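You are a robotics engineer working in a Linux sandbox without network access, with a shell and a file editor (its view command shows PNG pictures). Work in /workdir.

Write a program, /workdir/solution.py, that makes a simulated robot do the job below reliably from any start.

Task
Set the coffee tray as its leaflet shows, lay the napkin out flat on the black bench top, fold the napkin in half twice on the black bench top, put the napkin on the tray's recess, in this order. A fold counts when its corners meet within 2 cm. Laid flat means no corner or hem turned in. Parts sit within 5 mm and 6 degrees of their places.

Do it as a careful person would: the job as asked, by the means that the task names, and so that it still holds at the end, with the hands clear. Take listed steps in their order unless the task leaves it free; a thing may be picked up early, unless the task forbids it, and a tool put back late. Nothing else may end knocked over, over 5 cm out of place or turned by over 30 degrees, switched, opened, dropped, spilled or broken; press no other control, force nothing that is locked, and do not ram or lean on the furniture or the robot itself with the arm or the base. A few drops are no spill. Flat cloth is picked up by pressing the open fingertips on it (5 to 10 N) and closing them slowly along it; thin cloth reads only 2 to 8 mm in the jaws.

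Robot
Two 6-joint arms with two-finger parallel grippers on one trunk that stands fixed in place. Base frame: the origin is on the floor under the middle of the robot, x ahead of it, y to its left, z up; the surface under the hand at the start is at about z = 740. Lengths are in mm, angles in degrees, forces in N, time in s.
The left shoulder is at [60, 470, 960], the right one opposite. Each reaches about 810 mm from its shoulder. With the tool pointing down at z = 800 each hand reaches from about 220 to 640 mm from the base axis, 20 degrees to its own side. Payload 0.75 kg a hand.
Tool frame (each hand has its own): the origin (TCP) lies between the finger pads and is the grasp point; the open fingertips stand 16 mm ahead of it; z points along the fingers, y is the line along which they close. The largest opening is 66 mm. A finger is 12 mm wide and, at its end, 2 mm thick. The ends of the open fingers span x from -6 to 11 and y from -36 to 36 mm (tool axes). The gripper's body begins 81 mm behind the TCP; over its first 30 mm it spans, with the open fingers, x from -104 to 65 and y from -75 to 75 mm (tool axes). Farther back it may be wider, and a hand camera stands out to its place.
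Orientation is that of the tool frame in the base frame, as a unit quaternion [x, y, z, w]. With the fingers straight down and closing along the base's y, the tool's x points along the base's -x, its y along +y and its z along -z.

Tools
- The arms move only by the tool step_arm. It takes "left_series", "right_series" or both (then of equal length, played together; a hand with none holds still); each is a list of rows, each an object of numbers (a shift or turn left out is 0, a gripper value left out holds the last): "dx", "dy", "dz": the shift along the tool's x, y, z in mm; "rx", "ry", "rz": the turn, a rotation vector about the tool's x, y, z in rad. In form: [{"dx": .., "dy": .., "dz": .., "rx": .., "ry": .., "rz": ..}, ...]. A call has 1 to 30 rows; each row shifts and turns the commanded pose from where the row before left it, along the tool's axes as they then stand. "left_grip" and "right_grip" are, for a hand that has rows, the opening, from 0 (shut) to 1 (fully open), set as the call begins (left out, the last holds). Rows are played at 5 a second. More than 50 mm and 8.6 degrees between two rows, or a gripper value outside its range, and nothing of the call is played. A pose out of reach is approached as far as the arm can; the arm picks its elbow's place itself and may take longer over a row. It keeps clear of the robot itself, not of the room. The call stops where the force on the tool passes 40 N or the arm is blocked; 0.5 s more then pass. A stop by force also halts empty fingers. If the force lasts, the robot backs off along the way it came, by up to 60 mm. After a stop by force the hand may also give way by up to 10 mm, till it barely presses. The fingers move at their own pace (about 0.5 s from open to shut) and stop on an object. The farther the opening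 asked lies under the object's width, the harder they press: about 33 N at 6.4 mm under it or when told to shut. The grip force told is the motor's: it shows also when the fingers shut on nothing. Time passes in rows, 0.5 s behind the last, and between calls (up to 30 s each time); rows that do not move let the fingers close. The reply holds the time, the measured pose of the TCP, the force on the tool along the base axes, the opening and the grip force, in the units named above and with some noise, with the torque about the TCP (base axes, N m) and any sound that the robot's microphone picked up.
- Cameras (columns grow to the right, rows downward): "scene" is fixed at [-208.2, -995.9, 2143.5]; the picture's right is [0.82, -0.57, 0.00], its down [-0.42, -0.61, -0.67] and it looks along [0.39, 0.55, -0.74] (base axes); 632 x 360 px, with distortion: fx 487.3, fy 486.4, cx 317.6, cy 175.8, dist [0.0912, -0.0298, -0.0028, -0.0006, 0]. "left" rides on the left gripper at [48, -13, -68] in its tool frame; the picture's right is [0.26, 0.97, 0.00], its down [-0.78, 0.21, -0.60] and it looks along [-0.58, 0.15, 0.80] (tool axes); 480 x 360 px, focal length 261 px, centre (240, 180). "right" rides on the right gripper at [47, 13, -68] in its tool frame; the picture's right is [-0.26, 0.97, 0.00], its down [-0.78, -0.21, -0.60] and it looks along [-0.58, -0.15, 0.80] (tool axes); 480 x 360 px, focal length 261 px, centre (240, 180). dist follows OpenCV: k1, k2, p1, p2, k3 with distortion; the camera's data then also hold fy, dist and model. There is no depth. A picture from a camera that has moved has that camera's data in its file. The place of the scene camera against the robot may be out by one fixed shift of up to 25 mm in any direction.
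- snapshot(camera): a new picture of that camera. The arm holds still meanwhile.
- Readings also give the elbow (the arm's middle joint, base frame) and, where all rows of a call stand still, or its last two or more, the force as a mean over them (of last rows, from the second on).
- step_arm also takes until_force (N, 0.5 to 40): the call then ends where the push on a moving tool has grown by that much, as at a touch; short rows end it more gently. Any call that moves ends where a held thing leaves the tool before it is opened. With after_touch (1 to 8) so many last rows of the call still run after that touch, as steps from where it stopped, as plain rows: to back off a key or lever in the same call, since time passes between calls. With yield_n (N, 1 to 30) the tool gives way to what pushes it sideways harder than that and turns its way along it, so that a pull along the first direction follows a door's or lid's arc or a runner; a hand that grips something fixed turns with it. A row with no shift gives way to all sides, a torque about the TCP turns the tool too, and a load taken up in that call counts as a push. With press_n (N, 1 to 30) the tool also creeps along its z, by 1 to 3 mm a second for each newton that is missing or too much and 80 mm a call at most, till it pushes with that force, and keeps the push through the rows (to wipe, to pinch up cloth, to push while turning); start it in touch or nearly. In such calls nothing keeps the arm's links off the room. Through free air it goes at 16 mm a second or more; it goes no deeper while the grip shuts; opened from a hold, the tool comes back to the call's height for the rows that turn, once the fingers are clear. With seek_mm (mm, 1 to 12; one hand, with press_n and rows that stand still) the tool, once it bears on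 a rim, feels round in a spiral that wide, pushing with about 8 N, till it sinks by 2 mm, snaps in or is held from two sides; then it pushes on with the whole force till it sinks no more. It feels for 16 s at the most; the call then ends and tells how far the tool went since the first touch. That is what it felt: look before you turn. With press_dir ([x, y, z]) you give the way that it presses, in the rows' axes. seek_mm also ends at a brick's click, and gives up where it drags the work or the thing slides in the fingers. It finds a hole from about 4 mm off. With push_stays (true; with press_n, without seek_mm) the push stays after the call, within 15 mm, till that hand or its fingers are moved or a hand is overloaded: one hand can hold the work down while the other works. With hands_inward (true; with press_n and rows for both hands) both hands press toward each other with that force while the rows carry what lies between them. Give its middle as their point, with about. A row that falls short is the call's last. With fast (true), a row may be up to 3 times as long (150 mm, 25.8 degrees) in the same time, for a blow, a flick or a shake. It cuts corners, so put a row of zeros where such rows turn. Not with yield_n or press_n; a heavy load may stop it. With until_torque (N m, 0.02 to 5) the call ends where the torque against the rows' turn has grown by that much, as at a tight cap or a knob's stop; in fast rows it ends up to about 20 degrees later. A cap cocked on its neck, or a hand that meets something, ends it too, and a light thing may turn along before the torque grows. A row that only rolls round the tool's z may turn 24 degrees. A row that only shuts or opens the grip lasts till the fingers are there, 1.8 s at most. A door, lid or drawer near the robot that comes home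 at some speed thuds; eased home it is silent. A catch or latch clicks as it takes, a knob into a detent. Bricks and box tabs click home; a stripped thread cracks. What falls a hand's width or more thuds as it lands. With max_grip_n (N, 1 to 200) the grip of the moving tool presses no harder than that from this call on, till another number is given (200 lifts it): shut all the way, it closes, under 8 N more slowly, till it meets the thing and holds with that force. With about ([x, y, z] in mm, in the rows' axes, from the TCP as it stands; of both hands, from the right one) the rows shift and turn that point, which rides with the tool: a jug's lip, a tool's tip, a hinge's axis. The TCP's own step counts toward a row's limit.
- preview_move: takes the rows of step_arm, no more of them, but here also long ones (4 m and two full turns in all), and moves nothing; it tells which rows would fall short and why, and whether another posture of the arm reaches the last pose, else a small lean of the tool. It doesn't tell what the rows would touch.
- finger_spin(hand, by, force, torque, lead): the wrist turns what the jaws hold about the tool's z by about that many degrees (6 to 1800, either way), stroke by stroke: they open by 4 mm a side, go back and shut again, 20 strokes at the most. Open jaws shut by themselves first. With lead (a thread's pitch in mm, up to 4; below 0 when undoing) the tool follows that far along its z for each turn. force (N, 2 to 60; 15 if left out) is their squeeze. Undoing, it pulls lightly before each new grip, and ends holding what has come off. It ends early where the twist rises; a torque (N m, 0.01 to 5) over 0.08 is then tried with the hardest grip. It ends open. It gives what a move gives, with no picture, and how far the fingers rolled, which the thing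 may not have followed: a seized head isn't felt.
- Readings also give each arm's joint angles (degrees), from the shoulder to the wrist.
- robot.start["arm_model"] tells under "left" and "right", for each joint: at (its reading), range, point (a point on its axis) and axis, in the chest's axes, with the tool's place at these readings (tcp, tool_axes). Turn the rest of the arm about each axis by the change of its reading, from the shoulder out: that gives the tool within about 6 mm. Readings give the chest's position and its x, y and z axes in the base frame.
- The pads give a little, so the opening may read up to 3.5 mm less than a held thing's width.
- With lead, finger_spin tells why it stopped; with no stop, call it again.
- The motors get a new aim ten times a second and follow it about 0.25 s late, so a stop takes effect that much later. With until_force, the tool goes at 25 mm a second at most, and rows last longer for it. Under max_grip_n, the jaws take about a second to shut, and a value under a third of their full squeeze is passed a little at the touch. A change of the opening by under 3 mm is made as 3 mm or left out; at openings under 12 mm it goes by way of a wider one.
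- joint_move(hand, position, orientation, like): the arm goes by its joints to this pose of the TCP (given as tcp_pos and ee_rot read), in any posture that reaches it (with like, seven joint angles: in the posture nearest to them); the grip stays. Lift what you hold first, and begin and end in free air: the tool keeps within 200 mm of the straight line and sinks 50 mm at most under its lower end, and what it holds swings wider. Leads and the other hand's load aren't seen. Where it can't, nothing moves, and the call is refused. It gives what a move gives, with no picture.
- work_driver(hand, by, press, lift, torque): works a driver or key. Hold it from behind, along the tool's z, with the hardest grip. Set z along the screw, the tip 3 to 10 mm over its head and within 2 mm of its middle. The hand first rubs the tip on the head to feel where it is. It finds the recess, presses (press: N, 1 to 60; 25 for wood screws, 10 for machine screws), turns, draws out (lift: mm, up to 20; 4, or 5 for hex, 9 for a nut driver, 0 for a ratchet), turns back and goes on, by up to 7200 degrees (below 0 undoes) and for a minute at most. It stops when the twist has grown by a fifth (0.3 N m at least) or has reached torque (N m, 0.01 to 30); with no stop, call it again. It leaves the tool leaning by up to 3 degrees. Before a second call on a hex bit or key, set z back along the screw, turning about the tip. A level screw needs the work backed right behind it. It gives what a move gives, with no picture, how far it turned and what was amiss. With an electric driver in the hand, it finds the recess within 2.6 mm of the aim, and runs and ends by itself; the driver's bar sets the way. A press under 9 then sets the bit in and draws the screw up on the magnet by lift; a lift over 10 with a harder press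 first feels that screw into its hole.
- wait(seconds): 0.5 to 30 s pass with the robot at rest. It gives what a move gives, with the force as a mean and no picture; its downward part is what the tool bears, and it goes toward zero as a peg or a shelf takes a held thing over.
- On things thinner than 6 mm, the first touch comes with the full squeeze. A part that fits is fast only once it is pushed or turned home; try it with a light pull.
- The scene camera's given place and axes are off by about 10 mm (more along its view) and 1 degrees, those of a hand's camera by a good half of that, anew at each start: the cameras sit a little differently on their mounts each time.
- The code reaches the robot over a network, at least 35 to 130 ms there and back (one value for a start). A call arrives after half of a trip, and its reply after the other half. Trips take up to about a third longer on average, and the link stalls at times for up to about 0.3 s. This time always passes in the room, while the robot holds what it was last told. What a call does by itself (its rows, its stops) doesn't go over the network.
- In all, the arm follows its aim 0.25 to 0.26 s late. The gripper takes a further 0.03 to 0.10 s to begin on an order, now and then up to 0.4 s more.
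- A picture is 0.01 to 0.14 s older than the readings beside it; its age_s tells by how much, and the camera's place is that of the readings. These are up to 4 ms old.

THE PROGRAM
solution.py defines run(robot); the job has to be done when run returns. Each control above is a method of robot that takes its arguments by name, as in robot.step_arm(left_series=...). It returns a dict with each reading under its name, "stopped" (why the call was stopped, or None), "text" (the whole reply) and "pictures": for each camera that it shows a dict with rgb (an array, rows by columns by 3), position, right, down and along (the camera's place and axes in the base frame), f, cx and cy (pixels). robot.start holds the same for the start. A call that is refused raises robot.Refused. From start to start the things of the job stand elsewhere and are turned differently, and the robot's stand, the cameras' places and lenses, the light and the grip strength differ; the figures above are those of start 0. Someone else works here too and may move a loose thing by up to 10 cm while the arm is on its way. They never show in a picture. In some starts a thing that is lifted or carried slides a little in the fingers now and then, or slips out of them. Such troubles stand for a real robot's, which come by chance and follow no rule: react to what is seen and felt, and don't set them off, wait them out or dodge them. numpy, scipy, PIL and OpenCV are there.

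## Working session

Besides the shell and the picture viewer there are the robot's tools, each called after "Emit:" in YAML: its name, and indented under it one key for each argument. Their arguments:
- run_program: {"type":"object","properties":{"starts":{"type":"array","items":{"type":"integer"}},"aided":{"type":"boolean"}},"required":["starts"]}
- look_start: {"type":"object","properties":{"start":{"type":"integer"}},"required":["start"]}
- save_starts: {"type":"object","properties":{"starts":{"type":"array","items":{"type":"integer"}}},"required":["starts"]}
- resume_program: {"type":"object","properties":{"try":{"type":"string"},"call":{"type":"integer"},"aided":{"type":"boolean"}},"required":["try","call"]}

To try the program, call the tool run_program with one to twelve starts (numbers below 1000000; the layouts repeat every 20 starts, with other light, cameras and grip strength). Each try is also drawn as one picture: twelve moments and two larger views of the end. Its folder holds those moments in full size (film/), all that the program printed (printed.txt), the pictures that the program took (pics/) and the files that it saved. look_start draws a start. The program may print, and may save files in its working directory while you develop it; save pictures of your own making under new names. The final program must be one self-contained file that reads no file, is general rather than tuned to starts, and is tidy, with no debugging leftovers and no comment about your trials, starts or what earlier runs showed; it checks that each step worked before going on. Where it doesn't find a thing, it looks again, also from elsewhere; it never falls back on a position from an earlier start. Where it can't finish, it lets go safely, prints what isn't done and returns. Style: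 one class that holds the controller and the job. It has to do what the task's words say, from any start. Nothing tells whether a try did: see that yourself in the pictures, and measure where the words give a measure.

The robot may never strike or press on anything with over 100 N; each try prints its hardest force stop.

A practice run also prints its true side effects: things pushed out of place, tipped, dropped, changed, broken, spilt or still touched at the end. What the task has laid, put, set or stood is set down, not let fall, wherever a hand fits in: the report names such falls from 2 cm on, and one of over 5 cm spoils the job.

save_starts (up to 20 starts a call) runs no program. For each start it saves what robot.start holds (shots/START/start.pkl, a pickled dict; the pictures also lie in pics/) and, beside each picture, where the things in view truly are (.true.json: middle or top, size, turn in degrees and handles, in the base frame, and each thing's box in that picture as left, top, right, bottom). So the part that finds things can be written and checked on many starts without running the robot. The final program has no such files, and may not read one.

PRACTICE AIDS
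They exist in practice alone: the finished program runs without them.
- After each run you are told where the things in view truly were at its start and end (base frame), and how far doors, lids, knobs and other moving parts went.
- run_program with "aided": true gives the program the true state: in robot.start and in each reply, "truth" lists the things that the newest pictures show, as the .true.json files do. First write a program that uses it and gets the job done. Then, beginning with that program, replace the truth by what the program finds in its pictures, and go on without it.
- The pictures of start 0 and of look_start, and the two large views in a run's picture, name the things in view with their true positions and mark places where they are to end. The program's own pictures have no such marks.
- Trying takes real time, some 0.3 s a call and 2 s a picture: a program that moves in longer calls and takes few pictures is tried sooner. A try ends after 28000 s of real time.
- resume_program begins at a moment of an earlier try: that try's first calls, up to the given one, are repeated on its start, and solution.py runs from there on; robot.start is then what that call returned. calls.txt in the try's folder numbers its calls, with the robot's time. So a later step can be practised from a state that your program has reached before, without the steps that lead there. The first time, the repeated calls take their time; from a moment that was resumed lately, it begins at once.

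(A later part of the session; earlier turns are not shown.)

```bash
cd /workdir; ls runs | tail -15; for s in 0 1 2 3 4 5 6 7 9 10 11 12; do echo "=== $s"; grep -E "COMB|MISS|faults|DRAG|RESULT|TRUTH tucked|TRUTH survey" runs/115_start$s/log.txt | cut -c1-230; done
```

```text
114_start5
114_start7
114_start9
115_start0
115_start1
115_start10
115_start11
115_start12
115_start2
115_start3
115_start4
115_start5
115_start6
115_start7
115_start9
=== 0
   9.6 #7 TRUTH survey 0.21 [[237, 270, 2], [232, 179, 0], [191, 76, 1], [202, 73, 3]] 0.21 803.0
 107.8 #53 TRUTH survey 0.33 [[355, 87, 7], [280, 53, 1], [52, -62, 68], [136, 175, 6]] 0.39 819.0
 167.8 #85 TRUTH survey 0.85 [[295, 349, 1], [266, 77, 7], [38, 34, 1], [20, 318, 4]] 0.85 764.0
 167.8 #85 faults 0.85 [0.6 2.5 0.3 0.5] [0.5 0.  0.  0. ] [274. 236. 275. 283.] [14.  0.  1.  0.] [405. 347.]
 167.8 #85 MISS [ 6. 61.  1. 17.]
 167.8 #85 COMB 1 129
 167.8 #85 TRUTH tucked [[295, 349, 1], [266, 77, 7], [38, 34, 1], [20, 318, 4]] 0.85 764.0
 197.5 #97 TRUTH survey 0.74 [[124, 379, 1], [321, 299, 6], [295, 38, 1], [33, 156, 4]] 0.74 763.0
 197.5 #97 faults 0.74 [0.6 0.7 1.3 0.2] [0.  0.4 0.  0. ] [285. 264. 213. 239.] [ 0.  0. 14. 12.] [323. 379.]
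 210.5 #105 DRAG 2 2 [0 0 0 1] 45
 217.9 #109 TRUTH survey 0.91 [[108, 404, 1], [372, 319, 5], [316, 54, 1], [42, 144, 4]] 0.91 756.0
 217.9 #109 faults 0.91 [0.6 0.7 0.4 0.2] [0.  0.2 0.  0. ] [288. 273. 274. 266.] [0. 0. 0. 7.] [375. 404.]
 230.9 #117 DRAG 0 0 [0 0 0 1] 43
 237.6 #121 TRUTH survey 0.96 [[87, 402, 1], [356, 317, 5], [287, 43, 1], [9, 123, 4]] 0.96 749.0
 237.6 #121 faults 0.96 [0.5 0.7 0.4 0.2] [0.  0.3 0.  0. ] [290. 283. 282. 288.] [0. 0. 2. 0.] [400. 408.]
 237.6 #121 RESULT flat [282, 283, 289, 290, 411, 398]
=== 1
   9.1 #7 TRUTH survey 0.22 [[240, 266, 1], [186, 185, 1], [106, 76, 1], [232, 158, 20]] 0.23 797.0
  92.0 #47 TRUTH survey 0.40 [[54, -18, 37], [120, 199, 13], [391, 164, 7], [192, 196, 2]] 0.4 814.0
 147.8 #78 TRUTH survey 0.89 [[45, 41, 3], [19, 289, 12], [298, 336, 9], [308, 47, 1]] 0.89 770.0
 147.8 #78 faults 0.89 [0.8 0.4 0.1 0.9] [0.  0.  0.2 0.8] [265. 292. 286. 248.] [0. 0. 0. 1.] [393. 376.]
 147.8 #78 MISS [19. 22.  8. 27.]
 147.8 #78 COMB 3 -50
 147.8 #78 TRUTH tucked [[45, 41, 3], [19, 289, 12], [298, 336, 9], [308, 47, 1]] 0.89 770.0
 173.6 #91 TRUTH survey 0.80 [[28, 102, 1], [106, 372, 10], [339, 320, 9], [256, 48, 1]] 0.8 766.0
 173.6 #91 faults 0.80 [0.4 0.5 0.1 0.7] [0.  0.  0.  0.3] [234. 287. 242. 282.] [13.  0. 10.  0.] [385. 356.]
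 185.7 #99 DRAG 3 1 [0 0 0 1] 45
 192.4 #103 TRUTH survey 0.97 [[21, 89, 1], [109, 354, 10], [380, 281, 10], [294, 4, 1]] 0.96 750.0
 192.4 #103 faults 0.97 [0.4 0.8 0.1 0.6] [0.  0.  0.3 0.2] [285. 290. 287. 280.] [0. 0. 2. 0.] [415. 392.]
 192.4 #103 RESULT flat [279, 281, 286, 290, 407, 396]
=== 2
   8.7 #7 TRUTH survey 0.22 [[208, 294, 1], [155, 202, 1], [78, 128, 1], [50, 200, 1]] 0.22 808.0
 105.7 #55 TRUTH survey 0.47 [[33, 47, 48], [93, 240, 4], [359, 269, 2], [209, 215, 3]] 0.5 801.0
 187.4 #101 TRUTH survey 0.83 [[31, 75, 20], [4, 319, 8], [236, 364, 1], [261, 90, 3]] 0.81 763.0
 187.4 #101 faults 0.83 [0.4 1.2 0.6 0.2] [0.  0.  0.  0.5] [245. 298. 269. 240.] [0. 0. 5. 6.] [378. 363.]
 187.4 #101 MISS [26. 62. 52. 31.]
 187.4 #101 COMB 1 127
 187.4 #101 TRUTH tucked [[31, 75, 20], [4, 319, 8], [236, 364, 1], [261, 90, 3]] 0.81 763.0
 216.4 #113 TRUTH survey 0.69 [[223, 38, 15], [25, 155, 4], [87, 367, 1], [309, 228, 2]] 0.69 778.0
 216.4 #113 faults 0.69 [0.3 0.8 0.5 2. ] [0.4 1.  0.  2.7] [238. 232. 287. 220.] [ 1.  0.  0. 34.] [333. 357.]
 216.4 #113 RESULT budget
=== 3
   7.5 #7 TRUTH survey 0.23 [[211, 259, 8], [147, 184, 1], [28, 90, 1], [178, 126, 20]] 0.24 799.0
  92.6 #51 TRUTH survey 0.36 [[380, 212, 2], [207, 209, 1], [50, 26, 73], [151, 261, 1]] 0.41 818.0
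 159.3 #88 TRUTH survey 0.93 [[300, 382, 1], [298, 99, 9], [30, 67, 11], [28, 349, 1]] 0.93 757.0
 159.3 #88 faults 0.93 [0.3 0.9 0.3 0.5] [0.1 0.  0.  0. ] [282. 277. 273. 280.] [0. 0. 0. 0.] [412. 374.]
 159.3 #88 MISS [ 3. 29.  3. 26.]
 159.3 #88 COMB 1 131
 159.3 #88 TRUTH tucked [[300, 382, 1], [298, 99, 9], [30, 67, 11], [28, 349, 1]] 0.93 757.0
 188.0 #101 TRUTH survey 0.77 [[142, 385, 1], [326, 303, 9], [272, 33, 7], [40, 122, 2]] 0.76 778.0
 188.0 #101 faults 0.77 [0.5 0.8 0.7 0.3] [0.  0.6 0.  0. ] [252. 280. 207. 278.] [ 7.  0. 19.  0.] [345. 376.]
 200.9 #109 DRAG 2 2 [0 1 0 1] 45
 207.8 #113 TRUTH survey 0.93 [[116, 400, 1], [370, 321, 11], [311, 46, 7], [40, 122, 2]] 0.92 761.0
 207.8 #113 faults 0.93 [0.5 0.7 0.5 0.2] [0.  0.4 0.  0. ] [285. 289. 270. 285.] [0. 1. 8. 0.] [394. 405.]
 221.6 #122 DRAG 0 0 [0 0 0 1] 28
 229.6 #128 TRUTH survey 0.97 [[96, 395, 1], [363, 314, 11], [304, 42, 8], [24, 112, 2]] 0.96 752.0
 229.6 #128 faults 0.97 [0.5 0.6 0.6 0.2] [0.  0.5 0.  0. ] [293. 282. 283. 290.] [0. 2. 3. 0.] [400. 411.]
 229.6 #128 RESULT flat [278, 279, 289, 292, 410, 395]
=== 4
   9.0 #7 TRUTH survey 0.24 [[262, 244, 5], [231, 151, 1], [157, 1, 1], [270, 167, 31]] 0.26 796.0
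  83.2 #40 TRUTH survey 0.45 [[47, -38, 45], [142, 217, 9], [389, 164, 19], [114, 194, 3]] 0.46 811.0
 125.6 #63 TRUTH survey 0.32 [[37, 54, 2], [175, 147, 1], [323, 156, 22], [173, 194, 1]] 0.33 787.0
 204.0 #100 TRUTH survey 0.43 [[150, 224, 5], [54, -34, 53], [145, 197, 1], [374, 135, 1]] 0.46 809.0
 262.5 #132 TRUTH survey 0.90 [[18, 311, 9], [37, 31, 5], [317, 37, 1], [303, 324, 1]] 0.89 761.0
 262.5 #132 faults 0.90 [0.2 0.5 0.9 0.3] [0.  0.1 0.  0.8] [275. 289. 277. 279.] [ 0.  0.  1. 18.] [390. 402.]
 262.5 #132 MISS [12.  9. 11.  3.]
 262.5 #132 COMB 0 -139
 262.5 #132 TRUTH tucked [[18, 311, 9], [37, 31, 5], [317, 37, 1], [303, 324, 1]] 0.89 761.0
 290.5 #145 TRUTH survey 0.71 [[344, 324, 6], [66, 352, 6], [55, 59, 1], [326, 154, 1]] 0.71 769.0
 290.5 #145 faults 0.71 [0.4 0.7 0.6 0.2] [0.4 0.  2.3 0.3] [286. 169. 274. 292.] [ 0. 42.  7.  0.] [389. 323.]
 302.6 #153 DRAG 1 1 [0 0 0 1] 45
 309.6 #157 TRUTH survey 0.80 [[347, 339, 5], [67, 349, 6], [68, 57, 1], [354, 111, 1]] 0.81 766.0
 309.6 #157 faults 0.80 [0.3 0.6 0.6 0.2] [0.2 0.1 2.2 0.4] [290. 226. 275. 290.] [ 0. 41. 10.  0.] [392. 370.]
 321.7 #165 DRAG 2 2 [0 0 0 0] 29
 329.1 #169 TRUTH survey 0.81 [[367, 364, 3], [82, 360, 7], [78, 74, 2], [363, 122, 1]] 0.81 762.0
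 329.1 #169 faults 0.81 [0.4 0.6 0.6 0.1] [0.4 0.2 2.2 0.2] [288. 241. 279. 285.] [ 0. 40.  7.  0.] [406. 366.]
 329.1 #169 COMB 1 134
 329.1 #169 TRUTH tucked [[367, 364, 3], [82, 360, 7], [78, 74, 2], [363, 122, 1]] 0.81 762.0
 355.6 #181 TRUTH survey 0.69 [[204, 398, 11], [7, 194, 6], [241, 19, 1], [302, 298, 1]] 0.7 769.0
 355.6 #181 RESULT budget
=== 5
   9.6 #7 TRUTH survey 0.22 [[197, 234, 2], [182, 134, 1], [90, 4, 1], [217, 112, 11]] 0.22 807.0
  92.4 #47 TRUTH survey 0.47 [[369, 112, 17], [203, 218, 1], [54, 14, 59], [159, 267, 1]] 0.48 819.0
 150.2 #78 TRUTH survey 0.94 [[300, 374, 7], [316, 85, 2], [31, 67, 5], [25, 352, 4]] 0.92 755.0
 150.2 #78 faults 0.94 [0.7 0.4 1.5 0.5] [0.6 0.  1.3 0.5] [285. 291. 284. 285.] [ 0.  3. 11.  2.] [413. 396.]
 150.2 #78 MISS [ 3. 15. 18. 25.]
 150.2 #78 COMB 3 -46
 150.2 #78 TRUTH tucked [[300, 374, 7], [316, 85, 2], [31, 67, 5], [25, 352, 4]] 0.92 755.0
 176.2 #91 TRUTH survey 0.76 [[339, 322, 7], [310, 75, 2], [21, 97, 5], [129, 362, 3]] 0.76 775.0
 176.2 #91 faults 0.76 [0.7 0.4 1.4 0.5] [0.3 0.  1.3 0.3] [288. 251. 221. 287.] [ 0. 13. 19.  1.] [396. 339.]
 194.1 #102 DRAG 3 1 [1 0 0 1] 45
 201.4 #106 TRUTH survey 0.95 [[392, 304, 8], [349, 16, 2], [63, 63, 6], [110, 342, 3]] 0.94 752.0
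 201.4 #106 faults 0.95 [0.7 0.4 1.  0.5] [0.4 0.  1.2 0.3] [290. 292. 284. 283.] [0. 0. 9. 4.] [408. 404.]
 218.6 #117 DRAG 2 2 [0 1 0 0] 26
 228.8 #123 TRUTH survey 0.92 [[414, 326, 27], [375, 44, 2], [92, 87, 5], [142, 363, 3]] 0.92 767.0
 228.8 #123 faults 0.92 [0.8 0.5 2.5 0.5] [0.4 0.  0.  0.4] [285. 289. 287. 281.] [ 0. 12. 10.  4.] [412. 396.]
 228.8 #123 COMB 2 54
 228.8 #123 TRUTH tucked [[414, 326, 27], [375, 44, 2], [92, 87, 5], [142, 363, 3]] 0.92 767.0
 255.2 #136 TRUTH survey 0.78 [[293, 365, 7], [361, 120, 2], [84, 34, 5], [90, 325, 3]] 0.77 774.0
 255.2 #136 faults 0.78 [0.8 0.4 1.  0.5] [0.3 0.  0.4 0.2] [289. 254. 217. 291.] [ 0. 70. 18.  0.] [397. 341.]
 272.3 #147 DRAG 1 1 [0 0 1 0] 45
 279.7 #151 TRUTH survey 0.96 [[356, 355, 9], [401, 76, 4], [129, 16, 5], [79, 295, 3]] 0.94 753.0
 279.7 #151 faults 0.96 [0.8 1.1 0.9 0.5] [0.5 0.  0.2 0.3] [269. 292. 290. 284.] [ 0.  0. 10.  3.] [413. 389.]
 293.1 #160 DRAG 3 3 [1 0 1 0] 32
 299.6 #164 TRUTH survey 0.97 [[337, 370, 6], [389, 90, 3], [109, 30, 5], [52, 312, 2]] 0.96 751.0
 299.6 #164 faults 0.97 [0.8 0.3 1.2 0.4] [0.4 0.  0.7 0.2] [289. 285. 299. 289.] [ 0.  6. 10.  2.] [415. 406.]
 314.1 #172 DRAG 2 0 [0 0 1 0] 26
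 321.1 #176 TRUTH survey 0.96 [[325, 357, 7], [381, 81, 3], [98, 11, 3], [47, 295, 2]] 0.95 751.0
 321.1 #176 RESULT budget
=== 6
   9.2 #7 TRUTH survey 0.16 [[241, 282, 8], [173, 212, 1], [122, 113, 1], [192, 149, 10]] 0.19 805.0
  86.7 #41 TRUTH survey 0.40 [[151, 228, 1], [49, -23, 72], [136, 216, 3], [325, 119, 28]] 0.42 825.0
 144.6 #71 TRUTH survey 0.42 [[18, 314, 10], [50, 32, 7], [14, 302, 5], [233, 293, 21]] 0.44 769.0
 224.3 #107 TRUTH survey 0.14 [[300, 47, 6], [53, -55, 69], [288, 82, 1], [271, 150, 1]] 0.21 819.0
 285.2 #137 TRUTH survey 0.19 [[281, 91, 20], [56, -22, 70], [269, 109, 7], [373, 128, 1]] 0.24 816.0
 351.2 #169 TRUTH survey 0.34 [[188, 209, 1], [61, 48, 5], [100, 328, 1], [120, 372, 3]] 0.36 771.0
 351.2 #169 RESULT budget
=== 7
   8.8 #7 TRUTH survey 0.22 [[273, 235, 1], [228, 158, 0], [160, 58, 1], [252, 119, 36]] 0.23 789.0
  82.8 #40 TRUTH survey 0.45 [[55, 26, 35], [121, 260, 1], [386, 219, 10], [100, 268, 1]] 0.47 812.0
 138.1 #72 TRUTH survey 0.50 [[50, 50, 3], [53, 331, 1], [296, 377, 13], [24, 333, 1]] 0.5 759.0
 209.0 #103 TRUTH survey 0.49 [[139, 297, 10], [50, 29, 48], [235, 141, 1], [384, 193, 1]] 0.5 805.0
 265.7 #135 TRUTH survey 0.95 [[19, 348, 4], [25, 61, 1], [313, 58, 1], [279, 344, 1]] 0.94 757.0
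 265.7 #135 faults 0.95 [0.2 0.5 0.6 0.4] [0.4 0.  0.  0. ] [284. 290. 274. 286.] [1. 0. 0. 4.] [392. 411.]
 265.7 #135 MISS [ 8.  4. 38.  4.]
 265.7 #135 COMB 2 45
 265.7 #135 TRUTH tucked [[19, 348, 4], [25, 61, 1], [313, 58, 1], [279, 344, 1]] 0.94 757.0
 290.7 #147 TRUTH survey 0.82 [[3, 283, 4], [151, 30, 2], [352, 123, 1], [256, 363, 1]] 0.82 769.0
 290.7 #147 faults 0.82 [0.3 0.5 0.6 0.4] [0.4 0.1 0.  0. ] [222. 257. 275. 290.] [21.  0.  0.  0.] [356. 380.]
 307.2 #158 DRAG 0 1 [1 0 1 1] 45
 314.5 #162 TRUTH survey 0.91 [[42, 266, 6], [152, 5, 1], [388, 100, 2], [276, 350, 1]] 0.91 756.0
 314.5 #162 faults 0.91 [0.6 1.1 1.6 0.4] [0.5 0.  0.  0. ] [262. 282. 262. 281.] [1. 0. 0. 2.] [380. 390.]
 326.1 #170 DRAG 2 3 [1 0 1 0] 39
 332.5 #174 TRUTH survey 0.94 [[9, 284, 4], [123, 14, 1], [382, 117, 1], [259, 366, 1]] 0.94 756.0
 332.5 #174 faults 0.94 [0.3 0.6 0.9 0.2] [0.5 0.  0.  0. ] [274. 283. 274. 292.] [4. 0. 0. 1.] [387. 408.]
 349.3 #185 DRAG 2 1 [1 0 1 1] 34
 359.7 #191 TRUTH survey 0.90 [[67, 257, 4], [168, -1, 3], [408, 82, 21], [306, 334, 1]] 0.89 774.0
 359.7 #191 RESULT budget
=== 9
   9.8 #7 TRUTH survey 0.20 [[210, 282, 1], [175, 193, 1], [73, 78, 1], [183, 157, 35]] 0.22 803.0
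 106.8 #54 TRUTH survey 0.30 [[44, -34, 56], [86, 28, 6], [322, 202, 2], [197, 159, 2]] 0.31 807.0
 169.7 #84 TRUTH survey 0.82 [[19, 39, 1], [257, 74, 1], [274, 344, 1], [0, 297, 1]] 0.82 763.0
 169.7 #84 faults 0.82 [22.8  2.   0.8  0.1] [4.7 0.  0.  0. ] [267. 266. 275. 257.] [12.  0.  0. 20.] [395. 357.]
 169.7 #84 MISS [ 4. 47.  7. 32.]
 169.7 #84 COMB 1 131
 169.7 #84 TRUTH tucked [[19, 39, 1], [257, 74, 1], [274, 344, 1], [0, 297, 1]] 0.82 763.0
 200.0 #97 TRUTH survey 0.72 [[331, 75, 1], [320, 334, 1], [74, 361, 1], [82, 85, 2]] 0.72 769.0
 200.0 #97 faults 0.72 [0.1 2.9 0.3 0.4] [0.1 3.3 0.  0. ] [247. 256. 246. 273.] [20. 13.  9.  0.] [340. 382.]
 216.1 #107 DRAG 2 2 [0 0 0 1] 45
 223.4 #111 TRUTH survey 0.89 [[334, 77, 7], [354, 364, 1], [57, 367, 1], [82, 85, 2]] 0.89 758.0
 223.4 #111 faults 0.89 [0.1 0.8 0.3 0.4] [0.1 1.8 0.  0. ] [260. 281. 293. 281.] [14.  3.  0.  0.] [385. 403.]
 235.1 #118 DRAG 0 0 [0 0 1 1] 35
 241.5 #122 TRUTH survey 0.96 [[345, 76, 15], [344, 361, 1], [49, 358, 1], [60, 67, 1]] 0.97 755.0
 241.5 #122 faults 0.96 [0.2 0.8 0.3 0.4] [0.2 1.3 0.  0. ] [293. 284. 291. 289.] [3. 9. 0. 0.] [405. 412.]
 253.6 #130 DRAG 1 1 [0 0 0 0] 26
 260.7 #134 TRUTH survey 0.95 [[383, 46, 4], [375, 335, 1], [83, 324, 1], [96, 42, 1]] 0.93 755.0
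 260.7 #134 faults 0.95 [0.2 0.2 0.3 0.3] [0.1 0.1 0.  0. ] [282. 295. 291. 281.] [5. 0. 0. 3.] [401. 410.]
 260.7 #134 RESULT flat [282, 287, 289, 292, 409, 405]
=== 10
   7.7 #7 TRUTH survey 0.20 [[240, 258, 1], [235, 162, 1], [122, 54, 1], [154, 79, 4]] 0.22 810.0
  89.8 #44 TRUTH survey 0.29 [[35, 17, 9], [88, 132, 5], [345, 82, 35], [300, 86, 20]] 0.32 826.0
 153.1 #80 TRUTH survey 0.62 [[86, 62, 2], [204, 69, 1], [197, 363, 2], [110, 326, 10]] 0.62 763.0
 230.1 #118 TRUTH survey 0.49 [[53, 26, 93], [119, 180, 2], [375, 173, 1], [111, 276, 2]] 0.54 833.0
 292.2 #154 TRUTH survey 0.83 [[-12, 86, 6], [212, 38, 1], [293, 316, 1], [4, 351, 3]] 0.84 764.0
 292.2 #154 faults 0.83 [0.4 0.3 0.5 0.6] [0.  0.  0.3 0. ] [229. 285. 288. 266.] [19.  0.  0. 13.] [381. 372.]
 292.2 #154 MISS [24. 42.  5. 13.]
 292.2 #154 COMB 1 144
 292.2 #154 TRUTH tucked [[-12, 86, 6], [212, 38, 1], [293, 316, 1], [4, 351, 3]] 0.84 764.0
 322.7 #167 TRUTH survey 0.73 [[236, 27, 5], [335, 287, 1], [180, 385, 2], [10, 153, 3]] 0.73 768.0
 322.7 #167 faults 0.73 [0.5 0.3 0.3 0.9] [0.  0.  0.  1.4] [260. 275. 184. 285.] [ 0.  0. 25.  0.] [348. 363.]
 337.9 #177 DRAG 2 2 [1 1 0 1] 45
 344.8 #181 TRUTH survey 0.87 [[266, 23, 5], [375, 291, 1], [170, 399, 1], [13, 151, 2]] 0.87 759.0
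 344.8 #181 RESULT budget
=== 11
   9.0 #7 TRUTH survey 0.22 [[203, 301, 5], [194, 204, 1], [149, 74, 1], [198, 164, 18]] 0.23 795.0
  87.0 #41 TRUTH survey 0.49 [[43, -28, 26], [133, 239, 7], [383, 165, 16], [105, 195, 2]] 0.49 810.0
 130.3 #64 TRUTH survey 0.34 [[18, 59, 1], [148, 164, 3], [334, 171, 4], [144, 200, 1]] 0.34 789.0
 221.5 #110 TRUTH survey 0.31 [[53, -55, 73], [171, 174, 5], [352, 169, 9], [178, 174, 4]] 0.37 816.0
 280.9 #142 TRUTH survey 0.82 [[40, 37, 5], [327, 68, 1], [261, 340, 1], [42, 323, 9]] 0.83 775.0
 280.9 #142 faults 0.82 [0.2 0.3 1.6 0.7] [0.2 0.3 2.6 0.8] [285. 275. 237. 281.] [ 2.  0. 25.  0.] [381. 381.]
 280.9 #142 MISS [ 2.  4. 39. 30.]
 280.9 #142 COMB 2 40
 280.9 #142 TRUTH tucked [[40, 37, 5], [327, 68, 1], [261, 340, 1], [42, 323, 9]] 0.83 775.0
 307.1 #155 TRUTH survey 0.72 [[106, 21, 1], [364, 156, 1], [243, 341, 2], [54, 306, 1]] 0.72 778.0
 307.1 #155 faults 0.72 [0.4 0.3 2.5 2.5] [0.4 0.3 0.  0. ] [289. 206. 239. 267.] [0. 3. 8. 0.] [361. 344.]
 318.1 #162 DRAG 2 2 [1 0 0 0] 45
 325.3 #166 TRUTH survey 0.77 [[127, 73, 1], [392, 179, 1], [261, 401, -1], [84, 348, 1]] 0.78 764.0
 325.3 #166 faults 0.77 [0.4 0.5 1.2 2.5] [0.5 0.  0.  0. ] [279. 249. 239. 260.] [ 0.  0. 11.  0.] [375. 350.]
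 337.0 #174 DRAG 3 3 [0 0 1 0] 45
 343.5 #178 TRUTH survey 0.84 [[96, 96, 2], [365, 199, 1], [239, 403, -43], [20, 373, 10]] 0.85 755.0
 343.5 #178 RESULT budget
=== 12
   8.9 #7 TRUTH survey 0.25 [[271, 262, 1], [208, 193, 1], [53, 132, 12], [232, 149, 11]] 0.27 794.0
  90.4 #48 TRUTH survey 0.48 [[383, 93, 27], [202, 105, 8], [47, -48, 65], [147, 198, 4]] 0.48 814.0
 149.5 #79 TRUTH survey 0.91 [[294, 347, 3], [300, 59, 1], [23, 39, 14], [10, 319, 1]] 0.91 762.0
 149.5 #79 faults 0.91 [0.4 0.4 0.3 0.8] [0.4 0.  0.3 1.1] [276. 287. 285. 277.] [0. 0. 3. 4.] [409. 386.]
 149.5 #79 MISS [ 2. 14.  4. 15.]
 149.5 #79 COMB 3 -48
 149.5 #79 TRUTH tucked [[294, 347, 3], [300, 59, 1], [23, 39, 14], [10, 319, 1]] 0.91 762.0
 175.4 #92 TRUTH survey 0.80 [[322, 334, 1], [298, 63, 1], [21, 83, 7], [97, 353, 1]] 0.8 773.0
 175.4 #92 faults 0.80 [0.4 0.7 0.5 0.6] [0.4 0.  0.1 0.7] [273. 270. 225. 279.] [ 0.  0. 13.  2.] [388. 350.]
 186.6 #99 DRAG 3 1 [0 0 0 1] 45
 193.7 #103 TRUTH survey 0.96 [[382, 295, 3], [345, 9, 1], [58, 43, 3], [97, 324, 1]] 0.95 753.0
 193.7 #103 faults 0.96 [0.3 0.5 0.3 0.6] [0.1 0.  0.2 0.7] [285. 289. 287. 284.] [0. 0. 2. 3.] [411. 398.]
 193.7 #103 RESULT flat [284, 286, 288, 289, 410, 401]
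```

```bash
cd /workdir; wc -l src/*.py; cat src/65_spread.py
```

```text
    81 src/00_head.py
    90 src/05_helpers.py
   241 src/10_arm.py
   113 src/20_camera.py
   236 src/30_tray.py
    73 src/40_room.py
   189 src/42_parts_see.py
   291 src/45_parts_move.py
   146 src/50_napkin.py
   217 src/60_cloth.py
   286 src/65_spread.py
   295 src/70_fold.py
    46 src/80_dev.py
     4 src/90_run.py
  2308 total

    # ---------------------------------------------------------------- taking hold of the napkin

    @staticmethod
    def corner_flaw(corner):
        """How unlike a true, flat corner of the napkin a corner of its outline is."""
        return min(abs(corner.angle - 89) + 3 * corner.blunt + 0.4 * max(0, 90 - min(corner.runs)), 70)

    @staticmethod
    def hold_point(corner, deeper=0.0):
        """Where both fingers land on the cloth at a corner."""
        return corner.tip + (np.clip(28 / np.tan(np.radians(corner.angle / 2)), 28, 36) + deeper) * corner.inward

    def within_reach(self, hand, corner, askew=90.0):
        pose = self.pinch_pose(hand, self.hold_point(corner), bearing(corner.inward))
        return pose is not None and abs(wrap(pose[0] - bearing(corner.inward), 180)) <= askew

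    def corner_near(self, outline, spot):
        return min(self.napkin_corners(outline), key=lambda c: length(c.tip - spot) + self.corner_flaw(c), default=None)

    def take_corner(self, hand, place, wider=0):
        """Looks at a place from near by, and pinches the napkin at the corner that lies there."""
        for attempt in range(3):
            outline = self.outline_near(hand, place, 270 + 30 * attempt)
            corners = [c for c in self.napkin_corners(outline) if length(c.tip - place) < 45] if outline else []
            corners = [c for c in corners if self.within_reach(hand, c)]
            if corners:
                corner = min(corners, key=lambda c: length(c.tip - place) + 0.3 * self.corner_flaw(c))
                place = corner.tip
                self.log("corner", hand, (corner.tip - self.on_bench(0, 0))[:2].round(), round(corner.angle), corner.runs, round(self.corner_flaw(corner))) #DEV
                if self.pinch(hand, self.hold_point(corner, wider), bearing(corner.inward), 36 + wider, 8 + attempt):
                    return True
                self.let_go(hand)
                wider += 4
        return False

    def home(self):
        """The place on the bench (u, v) where the right hand best holds the napkin's near right corner."""
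        v = np.clip(95 - self.on_bench(0, 0)[1], 30, 85)
        return min(45, v - 4), v

    def lift_napkin(self, outline):
        """Hangs the napkin up high from the left hand: by the corner chosen before, by its cleanest one, or else by its middle.

        The hold lies a little off the diagonal, which will make the upper half the larger when it is laid down across.
        """
        chosen = outline.middle if self.next_corner is None else self.frame_of(outline).tips[self.next_corner]
        corners = sorted(self.napkin_corners(outline), key=lambda c: (length(c.tip - chosen) > 22, self.corner_flaw(c)))
        holds = [(self.on_floor(self.hold_point(c) + min(14, c.runs[1] / 4) * c.sides[1]), bearing(c.inward)) for c in corners]
        holds = [hold for hold in holds if self.supported(hold[0]) and self.pinch_pose("left", *hold)][:2]
        holds += [(self.on_floor(outline.middle + 0.6 * share * (outline.points[outline.points[:, 1].argmax()] - outline.middle)), -45.0)
                  for share in (0, 1)]
        self.next_corner = None
        top = self.on_bench(100, np.clip(155 - self.on_bench(0, 0)[1], 45, 150), 680)
        for point, inward in holds:
            self.log("kite", (point - self.on_bench(0, 0))[:2].round()); self.tell("from", point) #DEV
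            if self.pinch("left", point, inward, 36, 8):
                self.carry({"left": [(point + 70 * UP, inward), (at_height(0.5 * (point + top), BENCH_Z + 400), inward),
                                     (top, -100.0)]}, step=32, rest=3)
                if self.holds_cloth("left"):
                    return True
            self.let_go("left")
        return False

    def lowest_corner(self):
        """Where the napkin's lowest corner hangs under the left hand, as the right hand sees it from two sides; or None."""
        top, slabs, offsets = self.tip("left"), [], []
        for aside in (22, -22):
            axes = tool_axes(bearing(top - self.shoulder("right")) + aside, 48)
            self.swing_to("right", self.aim("right", top - 300 * UP, 310, axes), axes, gap=OPENING, rest=3)
            view = self.snap("right")
            across = np.cross(UP, unit(at_height(top - view.eye, 0)))
            grid = top - np.arange(80.0, 460.0)[:, None, None] * UP + np.arange(-150.0, 150.0)[:, None] * across
            red, green, blue = np.moveaxis(self.from_above(view, view.rgb * view.free[..., None], grid) + 8, -1, 0)
            cloth = ndimage.binary_opening((np.log(red / green) > 0.2) & (np.log(red / blue) > 0.3), iterations=1)
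            labels = ndimage.label(cloth)[0]
            sizes = np.bincount(labels[:60].ravel(), minlength=2)[1:]
            rows, columns = np.nonzero(labels == 1 + sizes.argmax())
            self.draw_air(view, grid, rows, columns) #DEV
            if sizes.max() < 400:
                return None
            low = rows > rows.max() - 22
            ray = unit(grid[rows.max() - 16, int(columns[low].mean())] - view.eye)
            slabs.append(np.eye(3) - np.outer(ray, ray))
            offsets.append(slabs[-1] @ view.eye)
        point = np.linalg.solve(sum(slabs), sum(offsets))
        self.log("lowest", (point - top).round(), round(length(slabs[0] @ point - offsets[0]), 1)); self.tell("low", point) #DEV
        return point if length((point - top)[:2]) < 120 and length(slabs[0] @ point - offsets[0]) < 12 else None

    def level_hold(self, point):
        """A nearly level orientation in which the right hand reaches a point in the air, and its heading; or None."""
        outward = bearing(point - self.shoulder("right"))
        for tilt, aside in itertools.product((90, 82, 74), (32, 24, 16, 0)):
            axes = tool_axes(outward + aside, tilt)
            if all(self.reaches("right", point + off, axes, 4) for off in (0, -55 * UP, -55 * UP - 50 * axes[:, 2])):
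                return axes, outward + aside
        return None

    def catch_corner(self):
        """Takes the hanging napkin's lowest corner with the right hand, whose open jaws rise round it."""
        for aside in (40, -80, 40, 0):
            if not self.holds_cloth("left") or self.tip("left")[2] < BENCH_Z + 520:
                break
            point, top = self.lowest_corner(), self.tip("left")
            inward = self.heading["left"] - self.twist["left"]
            hold = point is not None and self.level_hold(point)
            if hold:
                (axes, self.heading["right"]), self.twist["right"] = hold, 0.0
                at = point - 5 * axes[:, 2]
                self.swing_to("right", at - 55 * UP - 50 * axes[:, 2], axes)
                self.line_to("right", at - 45 * UP, axes)
                self.line_to("right", at, axes, step=14, rest=2)
                self.settle("right", at, axes, within=(4.0, 3.0, 5.0), tries=1)
                self.set_gap("right", 0)
                self.log("caught", self.gap["right"], (self.pose("right")[0] - at).round(1), round(length(self.tip("left") - at)), self.joints("right").round()); self.tell("caught", at) #DEV
                self.caught = self.holds_cloth("right")
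                if self.caught:
                    return True
                self.line_to("right", at - 55 * UP - 50 * axes[:, 2], axes, gap=OPENING)
            if point is not None and not hold:
                top, aside = top + 25 * unit(at_height(self.shoulder("right") - top, 0)) - max(point[2] - BENCH_Z - 330, 0) * UP, 0
            self.carry({"left": [(top, inward + aside)]}, rest=3)
        return False

    def take_outermost(self, outline, way):
        """Pinches with the left hand the corner that stands out farthest along a bearing."""
        anchor = at_height(self.tip("right"), BENCH_Z)
        corners = [c for c in self.napkin_corners(outline) if length(c.tip - anchor) > 165 and self.within_reach("left", c)]
        corners.sort(key=lambda c: 0.7 * self.corner_flaw(c) - c.tip @ direction(way) + max(length(c.tip - anchor) - 295, 0))
        self.draw("holds", outline, corners, marks=[c.tip for c in corners[:1]]) #DEV
        return bool(corners) and self.take_corner("left", corners[0].tip)

    # ---------------------------------------------------------------- laying the napkin flat

    def hoist(self, spacing, stroke, inward):
        """Lifts the napkin with both hands, and leads the right hand through a stroke with the left one beside it.

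        A row of the stroke holds u, v, the height and the bearing of the left hand.  `inward` gives, for the right and
        the left hand, the angle from that bearing at which the cloth leaves it.
        """
        left, right = self.tip("left"), self.tip("right")
        line = stroke[0][3] + wrap(bearing(left - right) - stroke[0][3]) * (length((left - right)[:2]) > 130)
        first = np.r_[(right - self.on_bench(0, 0))[:2], stroke[0][2], line]
        ways = {"right": [], "left": []}
        for u, v, z, line in [*np.linspace(first, stroke[0], 2 + int(abs(line - stroke[0][3]) / 25)), *stroke[1:]]:
            position, axes = self.leaning("right", self.on_bench(u, v, z), line + inward[0] + self.twist["right"])
            ways["right"].append((position + axes @ TIP, line + inward[0]))
            ways["left"].append((position + axes @ TIP + spacing * direction(line), line + inward[1]))
        self.carry(ways, rest=1)
        return all(map(self.holds_cloth, SIDE))

    def farthest(self, way):
        """How far from its home the right hand can carry the hanging napkin along a bearing."""
        for run in range(330, 0, -10):
            tip = self.on_bench(*self.home(), 300) + run * direction(way)
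            if length(tip - self.shoulder("right")) < 792:
                return run

    def stretch(self, side):
        """Hangs the napkin between the hands and draws them apart until it is taut; gives their distance then, or None."""
        (u, v), line = self.home(), 64.0
        spans, pulls = [length(self.tip("left") - self.tip("right")) - 22], []
        self.hoist(spans[0], [(u + 30, v + 10, 330, line)], (-30.0 * side, -150.0 * side))
        while all(map(self.holds_cloth, SIDE)):
            self.slide("left", 12 * direction(line), step=6, rest=1)
            pulls.append(-direction(line) @ self.reply["left_ft_force"])
            spans.append(length(self.tip("left") - self.tip("right")))
            self.log("pull", round(spans[-1]), round(pulls[-1], 1), round(direction(line) @ self.reply["right_ft_force"], 1), *self.gap.values()) #DEV
            if spans[-1] > 336 or len(pulls) > 1 and (spans[-1] - spans[-2] < 7 or pulls[-1] > np.median(pulls[:-1]) + 2):
                self.tell("taut", self.tip("right")) #DEV
                return spans[-1] - 4
        return None

    def lay_down(self, side, span):
        """Lays the napkin down toward the robot (side 1) or the tray (side -1); gives the bearing of the line between the hands.

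        The right hand holds the near right corner, and the left one a place `span` from it.
        """
        (u, v), splay = self.home(), np.interp(span, (280, 350), (45.0, 17.0))
        drop = np.interp(span, (120, 256, 340), (350, 295, 230))
        if side > 0:
            v = np.clip(330 - span * direction(45 + splay)[1], 25, v)
            first, last = np.array([[u + min(self.farthest(0), drop + 15), v, 45 + splay], [u, v, 45 + splay]])
            low = max(drop - first[0] + u, 6.0)
            ending = [(0.1, 12), (0, 6)] if low < 40 else [(0, low), (0, 25)]
        else:
            far = min(v + self.farthest(90), 290)
            near = np.clip(far - drop - 15, -50, v)
            line = max(np.interp(span, (310, 350), (25.0, 35.0)), np.degrees(np.arcsin(np.clip((80 - near) / span, 0, 1))))
            first, last = np.array([[u - 10, far, line + np.clip(0.3 * (drop + 15 - far + near), 0, 25)], [60, near, line]])
            ending = [(0.12, 55), (0, 50)]
        self.log("LAY", "toward" if side > 0 else "sideways", round(span), *self.gap.values()) #DEV
        stroke = [(0.8, drop + 30), (1, drop + 8), (1, drop), (1, drop - 5), (0.83, drop - 55), *ending]
        self.hoist(span, [np.insert(last + share * (first - last), 2, z) for share, z in stroke], (-side * splay, side * (splay - 180)))
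        if ending[-1][1] > 15:
            onward = 20 * direction(last[2] + 90 * side)
            self.carry({"left": [(at_height(self.tip("left"), BENCH_Z + 8) + onward, self.heading["left"] - self.twist["left"])]})
        self.tell("laid", self.on_bench(0, 0)) #DEV
        return last[2]

    def open_out(self):
        """From the hold on one corner, lays the napkin down folded across, takes a neighbouring corner and lays it out."""
        span = self.stretch(-1)
        for again in (False, True):
            if span and (span > 315 or not again):
                line = self.lay_down(-1, span)
                self.put_down(["left"])
                span = self.take_outermost(self.survey_napkin(), line + np.interp(span, (280, 350), (125, 90))) and self.stretch(1)
        if span:
            self.lay_down(1, span)

    def faults(self, outline):
        """How cut off and how pointed each corner is, from the near right one anticlockwise, and how short or hollow the hem after it.

        A value above 1 tells that the napkin is not flat there.
        """
        tips, corners = self.frame_of(outline).tips, []
        hems = length(np.roll(tips, -1, 0) - tips)
        local = outline.points[:, None] - tips
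        along = unit(np.roll(tips, -1, 0) - tips)
        inside, share = np.cross(along, local)[..., 2], np.sum(along * local, -1) / hems
        sags = np.where((inside < 70) & (share > 0.25) & (share < 0.75), inside, 0).max(0)
        for tip in tips:
            corner = self.corner_near(outline, tip)
            found = corner and length(corner.tip - tip) < 15
            corners.append((max((corner.angle - 89) / 18, corner.blunt / 9), max(89 - corner.angle, 0) / 18) if found else (2.5, 0))
        self.log("faults %.2f" % outline.share, *np.round(corners, 1).T, hems.round(), sags.round(), length(tips[:2] - tips[2:]).round()) #DEV
        return np.array([*np.transpose(corners), np.maximum((NAPKIN - hems) / 19, sags / 10)])

    def comb_corner(self, outline, k):
        """Turns a corner out over the bench's left edge and draws it back, so that the edge unrolls what is tucked under it."""
        frame = self.frame_of(outline)
        twist = wrap(self.bench[2] + 90 - bearing(frame.outward[k]))
        square = twist - 45 * np.sign(twist)
        legs = ((205, 222, 0), (205, 222, twist), (205, 275, twist), (205, 275, twist), (205, 218, twist), (205, 218, square), (180, 190, square))
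        self.log("COMB", k, round(twist)); self.tell("tucked", self.on_bench(0, 0)) #DEV
        return self.steer("left", frame.middle + UP, [(self.on_bench(u, v), angle) for u, v, angle in legs], 60)

    def draw_corner(self, frame, k, stroke):
        """Draws a corner outward or, where there is no room for that, the opposite one; tells which."""
        ends = self.bench_place(frame.tips + (stroke - 6) * frame.outward)
        cramped = (ends[:, 0] < -8) | (ends[:, 1] < 2) | (ends[:, 1] > EDGE - 10)
        for j in sorted((k + np.array([0, 2, 1, 3])) % 4, key=lambda j: cramped[j]):
            if self.drag(frame.tips[j] - 16 * frame.outward[j], stroke * frame.outward[j], 30.0):
                break
        self.log("DRAG", k, j, cramped * 1, round(stroke)) #DEV
        return j

    def smooth_out(self, outline, bound):
        """Works on the napkin's corners one by one; gives its outline, and whether its faults came under the bound."""
        worked, least, combed = np.zeros(4, int), np.inf, 0
        while True:
            cut, pointed, hems = faults = self.faults(outline)
            least = np.minimum(least, faults)
            edges = self.bench_place(outline.points).min(0)
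            if least.max() < bound and faults.max() < 1.25 * bound and outline.share > 0.945 and edges[0] > -12 and edges[1] > -3:
                return outline, True
            frame = self.frame_of(outline)
            short = np.sqrt(2) * NAPKIN - length(frame.tips - np.roll(frame.tips, 2, 0))
            need = np.minimum(cut, 2.5) + 0.5 * (hems + np.roll(hems, 1)) + short / 18
            tucked = need + 0.1 * length(frame.corners - frame.tips)
            k = int(np.argmax(tucked))
            stuck = worked[k % 2::2].any()
            if stuck and worked.sum() > 1 and (least[0, k] > bound or short[k] > 20) and combed < 3 and self.comb_corner(outline, k):
                worked, least, combed = 0 * worked, np.inf, combed + 1
            elif worked.sum() > 4 or outline.share < 0.7:
                self.next_corner = (k + 2) % 4
                return outline, False
            else:
                k = int(np.argmax(need + 0.3 * (pointed + np.roll(pointed, 1) + np.roll(pointed, -1)) - 1.2 * worked))
                worked[self.draw_corner(frame, k, np.clip(0.8 * short[k] + 8, 26, 45))] += 1
            outline = self.survey_napkin()

    def lay_flat(self):
        """Works the napkin until it lies flat, and gives its outline."""
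        for cycle in range(12):
            self.put_down()
            outline = self.survey_napkin()
            self.mark("c%d" % self.robot.n) #DEV
            if outline.share > 0.73:
                outline, flat = self.smooth_out(outline, np.interp(cycle, (3, 6, 10), (0.88, 1.05, 2.0)))
                if flat:
                    return outline
            if self.lift_napkin(outline) and self.catch_corner():
                self.open_out()
        raise self.Trouble("the napkin could not be laid flat")
```

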